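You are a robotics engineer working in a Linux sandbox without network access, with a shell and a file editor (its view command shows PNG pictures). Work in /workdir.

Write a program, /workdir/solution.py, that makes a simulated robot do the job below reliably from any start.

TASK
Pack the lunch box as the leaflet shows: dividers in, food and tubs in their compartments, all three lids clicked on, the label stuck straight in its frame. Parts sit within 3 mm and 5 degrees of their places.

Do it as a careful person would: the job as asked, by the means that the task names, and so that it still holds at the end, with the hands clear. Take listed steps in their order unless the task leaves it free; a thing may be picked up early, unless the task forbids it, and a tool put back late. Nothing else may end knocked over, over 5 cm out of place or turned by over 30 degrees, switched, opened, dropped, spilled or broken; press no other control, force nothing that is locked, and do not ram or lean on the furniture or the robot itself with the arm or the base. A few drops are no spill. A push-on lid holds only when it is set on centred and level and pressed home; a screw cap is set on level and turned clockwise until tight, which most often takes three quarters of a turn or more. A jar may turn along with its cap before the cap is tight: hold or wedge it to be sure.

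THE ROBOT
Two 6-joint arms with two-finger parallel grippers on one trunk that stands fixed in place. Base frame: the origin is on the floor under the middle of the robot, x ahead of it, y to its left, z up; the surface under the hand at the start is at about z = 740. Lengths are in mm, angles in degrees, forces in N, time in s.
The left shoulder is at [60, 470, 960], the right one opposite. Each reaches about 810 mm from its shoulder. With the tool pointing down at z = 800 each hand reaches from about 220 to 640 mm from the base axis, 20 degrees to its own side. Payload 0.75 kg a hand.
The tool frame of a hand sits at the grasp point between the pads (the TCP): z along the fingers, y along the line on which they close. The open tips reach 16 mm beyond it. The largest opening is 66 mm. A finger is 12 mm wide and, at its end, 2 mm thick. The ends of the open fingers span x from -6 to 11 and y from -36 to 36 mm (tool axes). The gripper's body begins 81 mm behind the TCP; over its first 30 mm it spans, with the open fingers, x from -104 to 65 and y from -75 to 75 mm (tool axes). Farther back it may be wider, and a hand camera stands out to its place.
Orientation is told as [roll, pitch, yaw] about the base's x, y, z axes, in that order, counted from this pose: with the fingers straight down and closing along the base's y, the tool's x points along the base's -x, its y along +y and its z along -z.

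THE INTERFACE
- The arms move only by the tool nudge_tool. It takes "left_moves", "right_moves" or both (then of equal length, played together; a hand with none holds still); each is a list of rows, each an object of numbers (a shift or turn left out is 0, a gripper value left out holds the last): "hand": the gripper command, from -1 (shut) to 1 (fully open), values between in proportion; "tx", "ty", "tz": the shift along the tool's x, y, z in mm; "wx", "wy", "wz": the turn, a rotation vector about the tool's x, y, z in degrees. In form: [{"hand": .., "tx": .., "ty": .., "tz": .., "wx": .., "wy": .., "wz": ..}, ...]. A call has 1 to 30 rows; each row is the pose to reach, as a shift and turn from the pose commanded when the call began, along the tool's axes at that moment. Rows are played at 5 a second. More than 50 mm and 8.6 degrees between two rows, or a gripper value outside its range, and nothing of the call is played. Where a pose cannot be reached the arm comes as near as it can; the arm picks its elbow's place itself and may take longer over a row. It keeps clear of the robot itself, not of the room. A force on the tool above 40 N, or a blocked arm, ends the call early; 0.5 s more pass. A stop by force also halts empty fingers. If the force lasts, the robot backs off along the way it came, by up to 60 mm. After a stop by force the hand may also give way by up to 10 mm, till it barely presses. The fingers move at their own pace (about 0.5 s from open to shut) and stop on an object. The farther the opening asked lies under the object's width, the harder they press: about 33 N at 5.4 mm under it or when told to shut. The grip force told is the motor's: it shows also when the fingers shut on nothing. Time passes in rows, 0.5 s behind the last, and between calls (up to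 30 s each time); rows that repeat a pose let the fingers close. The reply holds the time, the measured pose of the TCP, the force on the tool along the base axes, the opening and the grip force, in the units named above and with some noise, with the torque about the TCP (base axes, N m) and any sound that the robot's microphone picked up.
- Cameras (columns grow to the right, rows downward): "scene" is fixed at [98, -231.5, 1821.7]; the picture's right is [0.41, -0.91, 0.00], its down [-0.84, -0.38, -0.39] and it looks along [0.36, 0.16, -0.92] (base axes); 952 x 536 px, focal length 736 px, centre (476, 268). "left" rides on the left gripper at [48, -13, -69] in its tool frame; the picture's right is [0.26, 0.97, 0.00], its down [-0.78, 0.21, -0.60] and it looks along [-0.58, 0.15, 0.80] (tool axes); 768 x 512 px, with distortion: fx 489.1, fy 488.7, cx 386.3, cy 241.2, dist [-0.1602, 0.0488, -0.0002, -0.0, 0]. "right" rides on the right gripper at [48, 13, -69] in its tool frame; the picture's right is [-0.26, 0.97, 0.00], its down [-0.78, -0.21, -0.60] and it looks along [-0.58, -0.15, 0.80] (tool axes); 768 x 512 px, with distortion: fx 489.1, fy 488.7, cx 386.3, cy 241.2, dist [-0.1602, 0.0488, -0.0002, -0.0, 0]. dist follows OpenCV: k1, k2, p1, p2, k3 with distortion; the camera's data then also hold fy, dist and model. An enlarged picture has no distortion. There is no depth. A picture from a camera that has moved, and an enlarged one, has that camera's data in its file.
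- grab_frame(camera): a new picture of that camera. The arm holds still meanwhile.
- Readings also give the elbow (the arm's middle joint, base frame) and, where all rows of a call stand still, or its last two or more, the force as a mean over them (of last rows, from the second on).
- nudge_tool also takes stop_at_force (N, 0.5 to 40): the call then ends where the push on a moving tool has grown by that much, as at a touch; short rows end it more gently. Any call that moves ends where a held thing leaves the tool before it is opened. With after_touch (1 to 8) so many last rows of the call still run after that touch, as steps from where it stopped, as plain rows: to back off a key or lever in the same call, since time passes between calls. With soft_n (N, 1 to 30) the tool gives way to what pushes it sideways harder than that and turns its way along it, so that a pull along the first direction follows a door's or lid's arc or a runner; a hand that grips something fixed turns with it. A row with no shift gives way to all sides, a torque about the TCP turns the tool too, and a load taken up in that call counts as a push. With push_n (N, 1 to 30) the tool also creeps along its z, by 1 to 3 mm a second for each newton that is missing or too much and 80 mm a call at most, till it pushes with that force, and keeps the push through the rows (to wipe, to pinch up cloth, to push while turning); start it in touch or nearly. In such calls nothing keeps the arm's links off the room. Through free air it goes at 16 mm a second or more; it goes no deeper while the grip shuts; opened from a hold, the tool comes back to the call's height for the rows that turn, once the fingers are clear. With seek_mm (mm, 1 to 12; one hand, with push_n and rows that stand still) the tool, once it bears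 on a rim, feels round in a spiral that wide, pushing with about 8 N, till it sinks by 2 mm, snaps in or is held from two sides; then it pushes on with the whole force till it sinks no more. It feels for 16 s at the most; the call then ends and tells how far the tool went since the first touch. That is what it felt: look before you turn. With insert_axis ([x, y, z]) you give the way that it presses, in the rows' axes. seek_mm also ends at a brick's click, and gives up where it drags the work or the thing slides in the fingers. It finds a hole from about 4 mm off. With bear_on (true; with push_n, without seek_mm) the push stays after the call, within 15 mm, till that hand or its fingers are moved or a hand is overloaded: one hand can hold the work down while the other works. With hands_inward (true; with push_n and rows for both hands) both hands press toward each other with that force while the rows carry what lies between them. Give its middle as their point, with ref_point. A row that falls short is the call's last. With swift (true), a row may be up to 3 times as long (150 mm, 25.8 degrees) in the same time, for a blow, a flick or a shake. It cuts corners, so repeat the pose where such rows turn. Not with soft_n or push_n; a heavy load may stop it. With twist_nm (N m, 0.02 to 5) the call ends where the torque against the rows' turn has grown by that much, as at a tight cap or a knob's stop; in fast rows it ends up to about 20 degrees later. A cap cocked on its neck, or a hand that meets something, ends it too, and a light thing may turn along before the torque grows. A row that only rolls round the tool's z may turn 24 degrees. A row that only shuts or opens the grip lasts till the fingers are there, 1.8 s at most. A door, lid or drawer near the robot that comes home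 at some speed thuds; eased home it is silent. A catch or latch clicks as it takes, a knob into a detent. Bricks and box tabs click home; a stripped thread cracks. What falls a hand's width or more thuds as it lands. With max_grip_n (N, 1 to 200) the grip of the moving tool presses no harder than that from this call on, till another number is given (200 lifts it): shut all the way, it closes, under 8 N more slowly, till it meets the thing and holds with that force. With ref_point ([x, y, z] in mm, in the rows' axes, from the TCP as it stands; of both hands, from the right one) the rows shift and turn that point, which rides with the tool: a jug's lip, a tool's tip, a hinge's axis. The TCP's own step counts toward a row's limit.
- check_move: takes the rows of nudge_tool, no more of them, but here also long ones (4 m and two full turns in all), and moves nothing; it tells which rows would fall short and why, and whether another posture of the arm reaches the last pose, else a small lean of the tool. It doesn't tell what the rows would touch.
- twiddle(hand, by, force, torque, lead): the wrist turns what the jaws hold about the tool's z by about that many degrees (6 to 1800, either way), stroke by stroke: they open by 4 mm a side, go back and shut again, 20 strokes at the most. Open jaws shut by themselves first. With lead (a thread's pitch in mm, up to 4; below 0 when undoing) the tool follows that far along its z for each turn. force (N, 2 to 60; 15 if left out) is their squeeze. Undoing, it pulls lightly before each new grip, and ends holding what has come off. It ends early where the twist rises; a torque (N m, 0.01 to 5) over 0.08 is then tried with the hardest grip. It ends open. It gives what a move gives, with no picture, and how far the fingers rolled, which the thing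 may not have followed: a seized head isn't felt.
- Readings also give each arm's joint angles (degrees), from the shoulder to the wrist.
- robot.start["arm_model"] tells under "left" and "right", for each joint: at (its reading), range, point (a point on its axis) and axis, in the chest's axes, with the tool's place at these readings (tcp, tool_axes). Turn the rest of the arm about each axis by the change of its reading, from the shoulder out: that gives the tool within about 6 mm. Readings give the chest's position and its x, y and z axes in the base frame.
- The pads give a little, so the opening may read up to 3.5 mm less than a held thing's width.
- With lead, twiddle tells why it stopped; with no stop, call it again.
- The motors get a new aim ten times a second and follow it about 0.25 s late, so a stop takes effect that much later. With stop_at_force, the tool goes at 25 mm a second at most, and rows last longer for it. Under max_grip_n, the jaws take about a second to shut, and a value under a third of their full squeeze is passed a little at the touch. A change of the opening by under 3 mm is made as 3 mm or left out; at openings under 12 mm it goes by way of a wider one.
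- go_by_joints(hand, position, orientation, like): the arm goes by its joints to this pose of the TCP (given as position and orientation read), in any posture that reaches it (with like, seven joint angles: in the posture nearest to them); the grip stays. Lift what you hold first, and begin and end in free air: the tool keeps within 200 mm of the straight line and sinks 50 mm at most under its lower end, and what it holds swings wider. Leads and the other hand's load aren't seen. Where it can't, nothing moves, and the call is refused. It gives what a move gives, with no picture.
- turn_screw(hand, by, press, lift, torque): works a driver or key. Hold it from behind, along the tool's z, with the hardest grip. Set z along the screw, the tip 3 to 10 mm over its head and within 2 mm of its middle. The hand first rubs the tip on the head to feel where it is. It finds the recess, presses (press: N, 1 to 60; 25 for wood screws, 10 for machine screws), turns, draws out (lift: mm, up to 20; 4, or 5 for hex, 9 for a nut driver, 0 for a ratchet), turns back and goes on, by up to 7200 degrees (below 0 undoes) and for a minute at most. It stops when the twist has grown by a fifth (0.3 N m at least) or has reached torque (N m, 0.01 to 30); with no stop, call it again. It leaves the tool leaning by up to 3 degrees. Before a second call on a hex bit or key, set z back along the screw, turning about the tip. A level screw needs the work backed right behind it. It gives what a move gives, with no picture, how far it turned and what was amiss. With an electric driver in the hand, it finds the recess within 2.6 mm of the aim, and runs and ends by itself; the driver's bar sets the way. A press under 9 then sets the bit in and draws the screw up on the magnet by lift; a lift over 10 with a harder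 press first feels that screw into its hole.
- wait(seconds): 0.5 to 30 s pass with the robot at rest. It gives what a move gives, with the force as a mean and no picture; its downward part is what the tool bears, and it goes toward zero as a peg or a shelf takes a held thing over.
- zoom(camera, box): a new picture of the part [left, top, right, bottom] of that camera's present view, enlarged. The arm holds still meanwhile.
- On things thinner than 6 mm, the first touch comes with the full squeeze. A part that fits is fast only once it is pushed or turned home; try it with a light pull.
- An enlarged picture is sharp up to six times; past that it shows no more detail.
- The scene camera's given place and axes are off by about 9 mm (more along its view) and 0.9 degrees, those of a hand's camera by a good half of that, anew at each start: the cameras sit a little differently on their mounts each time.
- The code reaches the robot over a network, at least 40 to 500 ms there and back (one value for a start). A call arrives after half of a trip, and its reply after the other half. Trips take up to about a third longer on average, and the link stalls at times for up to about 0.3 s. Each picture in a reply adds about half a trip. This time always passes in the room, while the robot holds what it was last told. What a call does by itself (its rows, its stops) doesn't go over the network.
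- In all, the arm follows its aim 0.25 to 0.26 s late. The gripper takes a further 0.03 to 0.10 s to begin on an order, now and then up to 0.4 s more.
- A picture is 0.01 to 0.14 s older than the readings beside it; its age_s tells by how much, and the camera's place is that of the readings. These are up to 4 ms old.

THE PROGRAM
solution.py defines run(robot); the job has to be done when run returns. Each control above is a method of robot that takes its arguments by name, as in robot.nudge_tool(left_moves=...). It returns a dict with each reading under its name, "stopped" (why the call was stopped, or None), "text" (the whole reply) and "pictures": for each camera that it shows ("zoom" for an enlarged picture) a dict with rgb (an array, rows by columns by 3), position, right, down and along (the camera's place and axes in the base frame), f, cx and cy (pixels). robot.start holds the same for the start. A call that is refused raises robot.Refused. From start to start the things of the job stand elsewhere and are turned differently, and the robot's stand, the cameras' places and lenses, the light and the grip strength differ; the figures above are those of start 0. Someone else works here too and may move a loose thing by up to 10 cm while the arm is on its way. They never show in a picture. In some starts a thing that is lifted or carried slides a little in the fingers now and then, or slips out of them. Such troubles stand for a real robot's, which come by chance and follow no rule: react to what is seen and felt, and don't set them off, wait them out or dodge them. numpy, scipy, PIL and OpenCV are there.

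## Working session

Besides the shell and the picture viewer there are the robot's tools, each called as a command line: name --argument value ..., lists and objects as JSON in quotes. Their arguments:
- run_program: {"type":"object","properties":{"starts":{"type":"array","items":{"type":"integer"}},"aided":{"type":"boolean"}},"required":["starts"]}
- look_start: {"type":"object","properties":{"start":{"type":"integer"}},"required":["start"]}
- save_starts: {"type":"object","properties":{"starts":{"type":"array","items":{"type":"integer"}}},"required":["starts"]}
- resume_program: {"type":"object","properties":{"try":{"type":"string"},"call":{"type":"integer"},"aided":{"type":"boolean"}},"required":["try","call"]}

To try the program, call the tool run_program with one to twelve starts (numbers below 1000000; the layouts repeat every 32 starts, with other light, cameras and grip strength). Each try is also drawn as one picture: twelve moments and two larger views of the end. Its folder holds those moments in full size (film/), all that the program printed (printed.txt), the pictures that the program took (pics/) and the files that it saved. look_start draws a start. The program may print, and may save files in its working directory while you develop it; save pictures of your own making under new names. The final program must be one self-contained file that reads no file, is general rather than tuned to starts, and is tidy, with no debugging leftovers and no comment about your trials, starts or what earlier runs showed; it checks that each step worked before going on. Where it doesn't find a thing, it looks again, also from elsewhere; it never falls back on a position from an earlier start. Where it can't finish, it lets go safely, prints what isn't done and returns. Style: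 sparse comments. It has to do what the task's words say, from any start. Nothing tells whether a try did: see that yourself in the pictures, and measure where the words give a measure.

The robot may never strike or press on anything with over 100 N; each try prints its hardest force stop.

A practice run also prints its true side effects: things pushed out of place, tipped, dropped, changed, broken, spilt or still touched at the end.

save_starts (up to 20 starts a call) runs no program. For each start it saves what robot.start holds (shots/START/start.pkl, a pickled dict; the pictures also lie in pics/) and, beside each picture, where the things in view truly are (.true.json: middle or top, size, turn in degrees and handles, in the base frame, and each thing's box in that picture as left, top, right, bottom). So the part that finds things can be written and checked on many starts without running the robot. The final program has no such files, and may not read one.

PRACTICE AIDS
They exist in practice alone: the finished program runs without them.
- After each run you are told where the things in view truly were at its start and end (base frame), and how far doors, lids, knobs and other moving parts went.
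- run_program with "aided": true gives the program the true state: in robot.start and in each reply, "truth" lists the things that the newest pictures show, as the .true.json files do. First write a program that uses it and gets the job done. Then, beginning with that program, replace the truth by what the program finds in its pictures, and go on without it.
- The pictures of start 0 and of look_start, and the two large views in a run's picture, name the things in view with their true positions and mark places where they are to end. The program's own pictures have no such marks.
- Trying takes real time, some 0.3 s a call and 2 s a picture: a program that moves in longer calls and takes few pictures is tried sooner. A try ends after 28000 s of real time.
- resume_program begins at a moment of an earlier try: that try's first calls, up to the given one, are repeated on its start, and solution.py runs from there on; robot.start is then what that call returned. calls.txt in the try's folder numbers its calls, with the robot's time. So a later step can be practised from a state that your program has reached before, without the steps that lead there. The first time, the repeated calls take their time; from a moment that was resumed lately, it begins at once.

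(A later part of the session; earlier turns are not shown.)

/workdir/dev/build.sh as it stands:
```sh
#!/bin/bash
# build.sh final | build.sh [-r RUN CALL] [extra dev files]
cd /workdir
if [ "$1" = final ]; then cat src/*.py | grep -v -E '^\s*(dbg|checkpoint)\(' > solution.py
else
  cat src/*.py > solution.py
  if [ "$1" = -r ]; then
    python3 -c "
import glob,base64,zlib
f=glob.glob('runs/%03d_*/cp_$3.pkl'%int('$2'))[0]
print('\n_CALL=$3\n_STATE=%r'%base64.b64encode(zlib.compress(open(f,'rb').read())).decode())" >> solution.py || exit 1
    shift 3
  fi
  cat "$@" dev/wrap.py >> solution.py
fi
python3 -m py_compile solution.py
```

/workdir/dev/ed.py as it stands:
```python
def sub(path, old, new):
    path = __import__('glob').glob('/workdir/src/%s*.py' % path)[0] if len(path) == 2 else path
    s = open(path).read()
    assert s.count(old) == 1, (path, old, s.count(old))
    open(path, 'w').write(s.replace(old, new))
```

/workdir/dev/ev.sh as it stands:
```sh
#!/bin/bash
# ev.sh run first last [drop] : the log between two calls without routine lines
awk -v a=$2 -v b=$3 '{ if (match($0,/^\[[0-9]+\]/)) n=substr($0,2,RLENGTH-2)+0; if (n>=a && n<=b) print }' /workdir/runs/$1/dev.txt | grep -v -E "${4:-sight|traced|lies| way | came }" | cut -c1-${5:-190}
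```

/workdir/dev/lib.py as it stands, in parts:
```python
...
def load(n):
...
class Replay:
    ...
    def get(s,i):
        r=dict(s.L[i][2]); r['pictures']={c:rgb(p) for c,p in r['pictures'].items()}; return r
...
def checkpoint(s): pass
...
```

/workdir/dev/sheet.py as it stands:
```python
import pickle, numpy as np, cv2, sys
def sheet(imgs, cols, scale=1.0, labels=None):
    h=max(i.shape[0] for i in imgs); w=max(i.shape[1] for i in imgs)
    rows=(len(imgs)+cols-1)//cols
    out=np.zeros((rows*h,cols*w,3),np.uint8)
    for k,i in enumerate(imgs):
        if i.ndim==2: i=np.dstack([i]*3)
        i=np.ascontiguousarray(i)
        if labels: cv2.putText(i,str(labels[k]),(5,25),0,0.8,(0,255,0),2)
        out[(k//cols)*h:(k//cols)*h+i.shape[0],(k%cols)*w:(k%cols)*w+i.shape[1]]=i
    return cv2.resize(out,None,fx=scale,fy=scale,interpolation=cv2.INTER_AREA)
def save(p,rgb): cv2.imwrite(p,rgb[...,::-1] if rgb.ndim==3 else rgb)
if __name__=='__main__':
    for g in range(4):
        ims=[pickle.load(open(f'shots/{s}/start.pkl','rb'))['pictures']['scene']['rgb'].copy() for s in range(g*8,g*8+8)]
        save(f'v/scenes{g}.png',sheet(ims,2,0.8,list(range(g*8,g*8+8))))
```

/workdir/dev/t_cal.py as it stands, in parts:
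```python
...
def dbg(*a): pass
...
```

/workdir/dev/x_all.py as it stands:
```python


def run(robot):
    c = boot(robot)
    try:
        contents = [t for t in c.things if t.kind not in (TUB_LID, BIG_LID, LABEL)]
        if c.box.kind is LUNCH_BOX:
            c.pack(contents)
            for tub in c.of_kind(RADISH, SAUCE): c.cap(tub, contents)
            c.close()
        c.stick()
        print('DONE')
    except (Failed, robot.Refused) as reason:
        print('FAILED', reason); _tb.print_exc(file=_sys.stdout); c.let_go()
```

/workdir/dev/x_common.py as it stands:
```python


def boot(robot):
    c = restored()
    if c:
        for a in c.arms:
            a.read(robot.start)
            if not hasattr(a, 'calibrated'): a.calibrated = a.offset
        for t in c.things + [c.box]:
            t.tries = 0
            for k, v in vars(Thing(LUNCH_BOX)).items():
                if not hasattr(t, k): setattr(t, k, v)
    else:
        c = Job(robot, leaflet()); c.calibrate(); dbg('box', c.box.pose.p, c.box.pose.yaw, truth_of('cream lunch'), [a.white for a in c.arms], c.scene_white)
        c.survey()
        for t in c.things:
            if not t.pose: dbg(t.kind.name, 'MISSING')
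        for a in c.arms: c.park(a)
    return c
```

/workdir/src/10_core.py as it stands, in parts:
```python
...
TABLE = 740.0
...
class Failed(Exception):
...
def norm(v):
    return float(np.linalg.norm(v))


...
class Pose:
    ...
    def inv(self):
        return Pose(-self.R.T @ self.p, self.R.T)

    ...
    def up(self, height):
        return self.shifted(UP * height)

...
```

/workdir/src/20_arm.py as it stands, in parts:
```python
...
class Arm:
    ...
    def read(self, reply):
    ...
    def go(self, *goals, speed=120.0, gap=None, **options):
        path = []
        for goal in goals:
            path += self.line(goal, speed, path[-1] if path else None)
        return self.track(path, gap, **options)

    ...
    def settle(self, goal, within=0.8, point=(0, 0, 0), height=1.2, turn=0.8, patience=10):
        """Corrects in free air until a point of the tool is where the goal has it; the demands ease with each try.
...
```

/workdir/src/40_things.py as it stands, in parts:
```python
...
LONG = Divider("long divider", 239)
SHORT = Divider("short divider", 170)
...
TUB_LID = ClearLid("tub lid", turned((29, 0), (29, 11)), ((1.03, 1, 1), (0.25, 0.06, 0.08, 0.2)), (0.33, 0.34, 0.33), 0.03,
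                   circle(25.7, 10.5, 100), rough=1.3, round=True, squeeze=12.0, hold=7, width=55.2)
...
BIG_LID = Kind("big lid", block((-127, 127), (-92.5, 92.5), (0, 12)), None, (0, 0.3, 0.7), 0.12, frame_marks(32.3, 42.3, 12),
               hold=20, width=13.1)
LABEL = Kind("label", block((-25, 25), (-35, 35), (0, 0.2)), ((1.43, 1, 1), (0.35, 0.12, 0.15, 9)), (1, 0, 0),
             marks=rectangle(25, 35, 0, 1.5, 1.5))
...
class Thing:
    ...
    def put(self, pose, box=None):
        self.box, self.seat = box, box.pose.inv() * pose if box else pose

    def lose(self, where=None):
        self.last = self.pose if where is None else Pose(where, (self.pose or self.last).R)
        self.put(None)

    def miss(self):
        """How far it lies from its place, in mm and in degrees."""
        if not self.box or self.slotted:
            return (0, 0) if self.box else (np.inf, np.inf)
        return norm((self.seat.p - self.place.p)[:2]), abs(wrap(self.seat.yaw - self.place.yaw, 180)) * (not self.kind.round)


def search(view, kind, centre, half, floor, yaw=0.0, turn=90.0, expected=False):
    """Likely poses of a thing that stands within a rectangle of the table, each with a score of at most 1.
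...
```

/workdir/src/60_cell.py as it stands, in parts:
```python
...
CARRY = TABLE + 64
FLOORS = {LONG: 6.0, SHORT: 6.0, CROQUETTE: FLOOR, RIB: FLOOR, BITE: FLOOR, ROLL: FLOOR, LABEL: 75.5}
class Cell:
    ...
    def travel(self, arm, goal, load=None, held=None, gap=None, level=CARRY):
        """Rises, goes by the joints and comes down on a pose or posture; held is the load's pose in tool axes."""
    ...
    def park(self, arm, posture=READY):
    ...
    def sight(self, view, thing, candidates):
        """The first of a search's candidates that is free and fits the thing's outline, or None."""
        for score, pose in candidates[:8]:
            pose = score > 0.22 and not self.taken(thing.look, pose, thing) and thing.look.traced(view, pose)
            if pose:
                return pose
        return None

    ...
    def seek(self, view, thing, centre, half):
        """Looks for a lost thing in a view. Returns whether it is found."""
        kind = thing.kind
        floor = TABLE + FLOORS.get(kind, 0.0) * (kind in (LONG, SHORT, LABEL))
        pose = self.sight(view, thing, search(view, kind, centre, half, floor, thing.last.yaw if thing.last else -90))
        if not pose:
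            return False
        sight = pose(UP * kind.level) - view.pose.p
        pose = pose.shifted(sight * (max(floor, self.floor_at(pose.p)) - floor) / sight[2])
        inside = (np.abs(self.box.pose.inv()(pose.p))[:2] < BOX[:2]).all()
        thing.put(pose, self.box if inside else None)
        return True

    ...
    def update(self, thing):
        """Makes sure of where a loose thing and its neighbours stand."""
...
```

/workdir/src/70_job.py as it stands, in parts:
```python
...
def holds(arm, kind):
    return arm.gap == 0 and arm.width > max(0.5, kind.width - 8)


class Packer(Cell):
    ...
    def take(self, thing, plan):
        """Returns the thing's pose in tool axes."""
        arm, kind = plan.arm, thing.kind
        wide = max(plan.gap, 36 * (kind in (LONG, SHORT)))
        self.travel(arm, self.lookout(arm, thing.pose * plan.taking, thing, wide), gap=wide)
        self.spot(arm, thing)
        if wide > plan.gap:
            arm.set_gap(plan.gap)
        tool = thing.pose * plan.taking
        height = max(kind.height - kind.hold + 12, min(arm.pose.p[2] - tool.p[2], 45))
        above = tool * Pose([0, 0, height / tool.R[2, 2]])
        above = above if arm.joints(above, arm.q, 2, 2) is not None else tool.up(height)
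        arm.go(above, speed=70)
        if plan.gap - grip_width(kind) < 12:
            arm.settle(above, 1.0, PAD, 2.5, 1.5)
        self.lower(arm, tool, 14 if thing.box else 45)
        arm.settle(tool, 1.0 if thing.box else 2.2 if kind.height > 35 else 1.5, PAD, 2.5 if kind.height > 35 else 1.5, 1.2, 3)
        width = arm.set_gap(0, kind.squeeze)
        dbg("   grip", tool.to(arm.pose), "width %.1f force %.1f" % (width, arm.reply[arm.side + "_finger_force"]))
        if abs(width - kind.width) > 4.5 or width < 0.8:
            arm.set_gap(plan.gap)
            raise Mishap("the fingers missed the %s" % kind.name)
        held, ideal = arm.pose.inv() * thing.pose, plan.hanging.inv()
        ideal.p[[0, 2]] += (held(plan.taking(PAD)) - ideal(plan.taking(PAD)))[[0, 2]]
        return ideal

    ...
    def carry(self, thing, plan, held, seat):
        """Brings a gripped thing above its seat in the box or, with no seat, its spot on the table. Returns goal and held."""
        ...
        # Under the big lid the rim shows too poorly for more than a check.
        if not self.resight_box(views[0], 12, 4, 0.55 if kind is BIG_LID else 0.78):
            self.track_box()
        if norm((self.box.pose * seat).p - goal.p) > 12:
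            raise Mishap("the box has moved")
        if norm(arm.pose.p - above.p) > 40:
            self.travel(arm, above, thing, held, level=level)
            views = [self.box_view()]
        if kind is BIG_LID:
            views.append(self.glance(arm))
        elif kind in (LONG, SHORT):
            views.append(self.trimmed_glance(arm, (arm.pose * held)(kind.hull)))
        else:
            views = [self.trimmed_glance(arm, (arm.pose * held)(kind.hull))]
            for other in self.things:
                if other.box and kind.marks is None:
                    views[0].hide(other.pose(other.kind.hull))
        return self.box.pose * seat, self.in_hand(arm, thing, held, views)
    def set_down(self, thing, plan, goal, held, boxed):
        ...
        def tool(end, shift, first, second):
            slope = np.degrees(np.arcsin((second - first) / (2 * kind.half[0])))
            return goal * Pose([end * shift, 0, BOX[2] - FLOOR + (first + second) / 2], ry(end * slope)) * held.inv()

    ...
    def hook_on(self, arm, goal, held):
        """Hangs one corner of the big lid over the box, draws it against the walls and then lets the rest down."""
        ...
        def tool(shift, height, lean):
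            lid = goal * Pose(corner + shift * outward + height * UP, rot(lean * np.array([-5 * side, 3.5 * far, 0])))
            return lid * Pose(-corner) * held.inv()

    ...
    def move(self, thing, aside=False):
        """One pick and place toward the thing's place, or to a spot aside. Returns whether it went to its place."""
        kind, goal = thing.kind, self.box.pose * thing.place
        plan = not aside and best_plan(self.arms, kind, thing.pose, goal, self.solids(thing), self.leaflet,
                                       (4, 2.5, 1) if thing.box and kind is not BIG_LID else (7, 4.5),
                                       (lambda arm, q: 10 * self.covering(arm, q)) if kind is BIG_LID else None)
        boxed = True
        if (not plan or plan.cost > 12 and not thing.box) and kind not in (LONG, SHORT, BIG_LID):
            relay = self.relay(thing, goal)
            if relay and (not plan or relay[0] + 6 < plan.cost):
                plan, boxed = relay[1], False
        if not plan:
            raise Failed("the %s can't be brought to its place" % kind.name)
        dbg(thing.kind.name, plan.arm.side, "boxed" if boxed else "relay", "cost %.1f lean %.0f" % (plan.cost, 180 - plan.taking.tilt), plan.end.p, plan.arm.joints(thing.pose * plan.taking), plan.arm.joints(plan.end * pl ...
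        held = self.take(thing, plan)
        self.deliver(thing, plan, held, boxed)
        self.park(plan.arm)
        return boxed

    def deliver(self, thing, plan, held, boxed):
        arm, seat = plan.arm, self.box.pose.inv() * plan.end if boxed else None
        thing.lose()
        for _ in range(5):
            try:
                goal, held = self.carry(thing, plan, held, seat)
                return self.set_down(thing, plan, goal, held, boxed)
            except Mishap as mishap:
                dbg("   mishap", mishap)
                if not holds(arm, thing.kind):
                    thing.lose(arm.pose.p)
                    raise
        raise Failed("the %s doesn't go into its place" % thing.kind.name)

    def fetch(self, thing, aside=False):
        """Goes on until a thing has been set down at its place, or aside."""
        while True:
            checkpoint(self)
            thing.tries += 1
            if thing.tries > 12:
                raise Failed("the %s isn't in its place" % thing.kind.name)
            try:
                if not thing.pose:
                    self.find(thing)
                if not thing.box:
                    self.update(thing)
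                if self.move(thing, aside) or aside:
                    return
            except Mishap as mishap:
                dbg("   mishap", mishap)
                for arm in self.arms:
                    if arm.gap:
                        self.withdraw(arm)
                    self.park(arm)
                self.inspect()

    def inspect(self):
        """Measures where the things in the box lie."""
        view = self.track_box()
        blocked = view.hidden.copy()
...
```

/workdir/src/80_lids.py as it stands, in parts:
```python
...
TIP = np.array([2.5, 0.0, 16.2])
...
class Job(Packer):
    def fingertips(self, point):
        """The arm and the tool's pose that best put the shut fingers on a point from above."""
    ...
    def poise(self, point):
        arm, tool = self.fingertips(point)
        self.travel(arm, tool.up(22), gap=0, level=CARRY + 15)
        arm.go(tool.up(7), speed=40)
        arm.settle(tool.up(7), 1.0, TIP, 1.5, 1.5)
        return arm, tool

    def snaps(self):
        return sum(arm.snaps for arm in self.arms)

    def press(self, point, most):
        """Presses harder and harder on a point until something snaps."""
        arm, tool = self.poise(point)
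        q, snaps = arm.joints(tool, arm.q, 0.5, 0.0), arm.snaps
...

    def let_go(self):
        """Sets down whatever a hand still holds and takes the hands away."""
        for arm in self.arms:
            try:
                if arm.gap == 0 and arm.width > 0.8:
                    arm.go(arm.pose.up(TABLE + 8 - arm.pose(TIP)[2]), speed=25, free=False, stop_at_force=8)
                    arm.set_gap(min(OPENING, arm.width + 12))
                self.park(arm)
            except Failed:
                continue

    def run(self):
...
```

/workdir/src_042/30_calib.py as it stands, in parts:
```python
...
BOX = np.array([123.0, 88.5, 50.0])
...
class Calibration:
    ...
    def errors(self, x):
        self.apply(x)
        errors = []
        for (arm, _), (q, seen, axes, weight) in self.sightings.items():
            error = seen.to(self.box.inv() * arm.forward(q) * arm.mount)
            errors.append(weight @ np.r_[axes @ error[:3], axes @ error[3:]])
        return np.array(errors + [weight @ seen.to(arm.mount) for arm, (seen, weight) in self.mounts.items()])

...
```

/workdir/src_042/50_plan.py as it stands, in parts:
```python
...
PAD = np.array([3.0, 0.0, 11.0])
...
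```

```bash
cd /workdir && bash dev/ev.sh 040_start26 80 105 "sight|lower| way | came |trim|lies|slot" 200; for r in "041_start18 252" "041_start21 236" "041_start46 170"; do set -- $r; bash dev/ev.sh 041_${1#041_} $(($2-2)) $(($2+5)) "sight|lower| way | came |trim|lies|slot" 160 | grep -E "grip|call|checkpoint" -A1 | grep -v "^--" | head -8; done
```

```text
[80]    spot [ 0.15 -0.01 -0.1 ]
[87]    grip [ 3.21  2.54  9.66  0.26 -0.61  0.09] width 2.2 force 33.5
   <call 88 t=212.3> stopped in row 5 (right hand): the held thing left the tool; the commanded pose is now the measured one []
[88]    mishap the right hand was stopped on its way
[88]    mishap the right hand was stopped on its way
== checkpoint 90 t 216.9
[94] long divider right boxed cost 19.5 lean 21 [ 405.82 -239.78  744.  ] None [ 23.63  21.96 124.02  32.89  24.28  98.93]
[96]    spot [ 0.29 -0.01 -0.08]
[99]    grip [ 2.79 -0.7  -0.77  0.1  -0.36 -0.48] width 2.2 force 33.3
[102]    in hand [-0.06  0.05 -1.41 -0.01 -0.02  0.1 ] fit 0.98 vis 0.30 [ 406.76 -243.29  807.16] -107.6 1.0 [([410.0, -240.0, 826.0], -107.0, 1)]
[102]    inject [-3.5  0.7  2.5]
[251]    grip [ 0.72  0.73  0.67  0.45 -0.1   0.16] width 30.0 force 4.4
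   <call 252 t=488.6> stopped in row 4 (right hand): the held thing left the tool; the commanded pose is now the measured one []
[252]    mishap the right hand was stopped on its way
== checkpoint 255 t 496.4
[257] chicken bite right boxed cost 9.2 lean 23 [ 516.69 -240.86  744.03] [ 68.48  57.64  55.42 -13.02  43.68 117.44] [ 32.16  36.35  98.95 -27.3   24.73 141.16
[235]    grip [-2.19  2.7   0.59  0.08 -0.66  0.42] width 31.2 force 2.0
   <call 236 t=432.6> stopped in row 8 (right hand): the held thing left the tool; the commanded pose is now the measured one []
[236]    mishap the right hand was stopped on its way
== checkpoint 238 t 438.9
[240] chicken bite right boxed cost 9.4 lean 23 [ 430.72 -165.1   744.06] [62.57 63.17 43.94 22.16 73.43 -5.09] [31.33 36.82 97.7  31.4  39.82  0.98]
[169]    grip [ 0.89  0.74  2.57 -0.01 -0.54  0.19] width 42.6 force 3.2
   <call 170 t=387.0> stopped in row 7 (right hand): the held thing left the tool; the commanded pose is now the measured one []
[170]    mishap the right hand was stopped on its way
== checkpoint 172 t 393.2
[174] croquette right boxed cost 6.4 lean 0 [ 342.03 -104.54  743.99] [62.03 51.59 64.71  0.1  63.62 52.76] [51.86 37.42 92.15  0.09 50.34 56.21]
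```

```bash
cd /workdir && cat > /tmp/e2.py <<'EOF'
exec(open('dev/ed.py').read())
sub('70', '''        arm, seat = plan.arm, self.box.pose.inv() * plan.end if boxed else None
        thing.lose()
        for _ in range(5):
            try:
                goal, held = self.carry(thing, plan, held, seat)
                return self.set_down(thing, plan, goal, held, boxed)
            except Mishap as mishap:
                dbg("   mishap", mishap)
                if not holds(arm, thing.kind):
                    thing.lose(arm.pose.p)
                    raise
        raise Failed("the %s doesn't go into its place" % thing.kind.name)
''', '''        """Carries a gripped thing to the end of its plan; if it won't go there, back to where it came from."""
        arm, kind, seat = plan.arm, thing.kind, self.box.pose.inv() * plan.end if boxed else None
        origin, back = (thing.pose, thing.box and thing.seat), False
        thing.lose()
        for attempt in range(6):
            try:
                goal, held = self.carry(thing, plan, held, seat)
                self.set_down(thing, plan, goal, held, bool(seat))
                return boxed and not back
            except Mishap as mishap:
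                dbg("   mishap", mishap)
                if not holds(arm, kind):
                    thing.lose((arm.pose * held).p)
                    if seat and norm((self.box.pose * seat).p - thing.last.p) < 25 and kind not in (LONG, SHORT):
                        thing.put(self.box.pose * seat, self.box)
                    raise
                if (attempt > 2 or isinstance(mishap, OutOfReach)) and kind not in (LONG, SHORT):
                    (plan.end, seat), back = origin, True
        raise Failed("the %s doesn't go into its place" % kind.name)
''')
sub('70', '''        self.deliver(thing, plan, held, boxed)
        self.park(plan.arm)
''', '''        boxed = self.deliver(thing, plan, held, boxed)
        self.park(plan.arm)
''')
sub('70', '''        if kind is BIG_LID:
            self.hook_on(arm, goal, held)''', '''        if kind is BIG_LID and boxed:
            self.hook_on(arm, goal, held)''')
sub('70', '''        while True:
            checkpoint(self)
''', '''        spotted = False
        while True:
            checkpoint(self)
''')
sub('70', '''                if not thing.box:
                    self.update(thing)
                if self.move(thing, aside) or aside:
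                    return
            except Mishap as mishap:
                dbg("   mishap", mishap)
''', '''                if not thing.box and not spotted:
                    self.update(thing)
                spotted = False
                if self.move(thing, aside) or aside and not thing.box:
                    return
            except Mishap as mishap:
                dbg("   mishap", mishap)
                spotted = isinstance(mishap, OutOfReach)
''')
sub('70', '''                    self.park(arm)
                self.inspect()

''', '''                    self.park(arm)
                self.inspect()
                if not aside and thing.miss()[0] < 2.3 and thing.miss()[1] < 4:
                    return

''')
sub('70', '''        arm.settle(tool, 1.0 if thing.box else 2.2 if kind.height > 35 else 1.5, PAD, 2.5 if kind.height > 35 else 1.5, 1.2, 3)
''', '''        # Rounded food that is gripped too high is squeezed out of the fingers.
        aim, tall = tool.up(-0.8 * (kind.rough > 1.5)), kind.height > 35
        arm.settle(aim, 1.0 if thing.box else 2.2 if tall else 1.5, PAD, 2.5 if tall else 1.5, 1.2, 3)
''')
sub('60', '''        kind = thing.kind
        floor = TABLE + FLOORS.get(kind, 0.0) * (kind in (LONG, SHORT, LABEL))
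        pose = self.sight(view, thing, search(view, kind, centre, half, floor, thing.last.yaw if thing.last else -90))
        if not pose:
            return False
''', '''        kind, yaw = thing.kind, thing.last.yaw if thing.last else -90
        floor = TABLE + FLOORS.get(kind, 0.0) * (kind in (LONG, SHORT, LABEL))
        if kind is BIG_LID and norm(centre[:2] - self.box.pose.p[:2]) < 130:
            floor = TABLE + BOX[2] - 2.5
        pose = self.sight(view, thing, search(view, kind, centre, half, floor, yaw))
        if not pose:
            return False
''')
sub('80', '''        arm, tool = self.fingertips(point)
        self.travel(arm, tool.up(22), gap=0, level=CARRY + 15)
        arm.go(tool.up(7), speed=40)
        arm.settle(tool.up(7), 1.0, TIP, 1.5, 1.5)
        return arm, tool
''', '''        arm, tool = self.fingertips(point)
        for _ in range(3):
            try:
                self.travel(arm, tool.up(22), gap=0, level=CARRY + 15)
                arm.go(tool.up(7), speed=40)
                arm.settle(tool.up(7), 1.0, TIP, 1.5, 1.5)
                return arm, tool
            except Mishap as mishap:
                dbg("   mishap", mishap)
                self.park(arm)
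        raise Failed("the %s hand doesn't get to where it has to press" % arm.side)
''')
sub('80', '''    except (Failed, robot.Refused) as reason:
        print("Not finished: %s." % reason)
        job.let_go()''', '''    except Exception as reason:
        print("Not finished: %s. Still to do: %s." % (reason, ", ".join(job.undone())))
        job.let_go()''')
sub('80', '''    def let_go(self):''', '''    def undone(self):
        return [thing.kind.name for thing in self.things
                if thing.kind in (TUB_LID, BIG_LID, LABEL) or thing.miss()[0] > 3 or thing.miss()[1] > 5]

    def let_go(self):''')
sub('80', '''            except Failed:
                continue
''', '''            except (Failed, self.robot.Refused):
                continue
''')
EOF
python3 /tmp/e2.py && dev/build.sh dev/x_common.py dev/x_all.py && cat dev/t_cal.py && timeout 500 python3 dev/t_cal.py 042_start17 2>&1 | tail -20
```

```text
exec(open('/workdir/dev/lib.py').read())
def dbg(*a): pass
for n in sys.argv[1:]:
    R=Replay(n); c=Job(R,leaflet()); keep=[]
    _fit=Calibration.fit
    def fit(s,arm,shots):
        keep.append(s); return _fit(s,arm,shots)
    Calibration.fit=fit
    try: c.calibrate()
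    except Done as e: print(e)
    Calibration.fit=_fit
    for j,s in enumerate(keep[1::2]):
        for a in s.arms: a.robot=a.reply=None
        pickle.dump(s,open('/tmp/cal_%s_%d.pkl'%(n,j),'wb'))
    print(n,len(keep))
042_start17 2
```

```bash
cd /workdir && cat > /tmp/t.py <<'EOF'
exec(open('/workdir/dev/lib.py').read())
s=pickle.load(open('/tmp/cal_042_start17_0.pkl','rb'))
print(s.x[:17]);print(s.x[17:34],s.x[34:]); print(np.linalg.norm(s.errors(s.x),axis=1))
EOF
python3 /tmp/t.py
```

```text
[ 1.9   0.56  0.18 -5.94 -0.79  1.58 -0.22  1.08  0.88 -0.53 -0.74  6.33 -2.29 -0.56 -0.43 -0.33  0.57]
[-1.38  0.1   0.1   4.21 -0.07 -1.11  0.11 -1.02  0.91  0.11 -0.37  9.01 -1.13 -2.3   0.21  0.06 -0.14] [20.82 -6.54 -0.92]
[0.87 1.16 0.97 1.02 0.81 2.21 0.83 1.1  1.36 1.92 2.07 2.   1.7  1.81 1.96 2.39]
```

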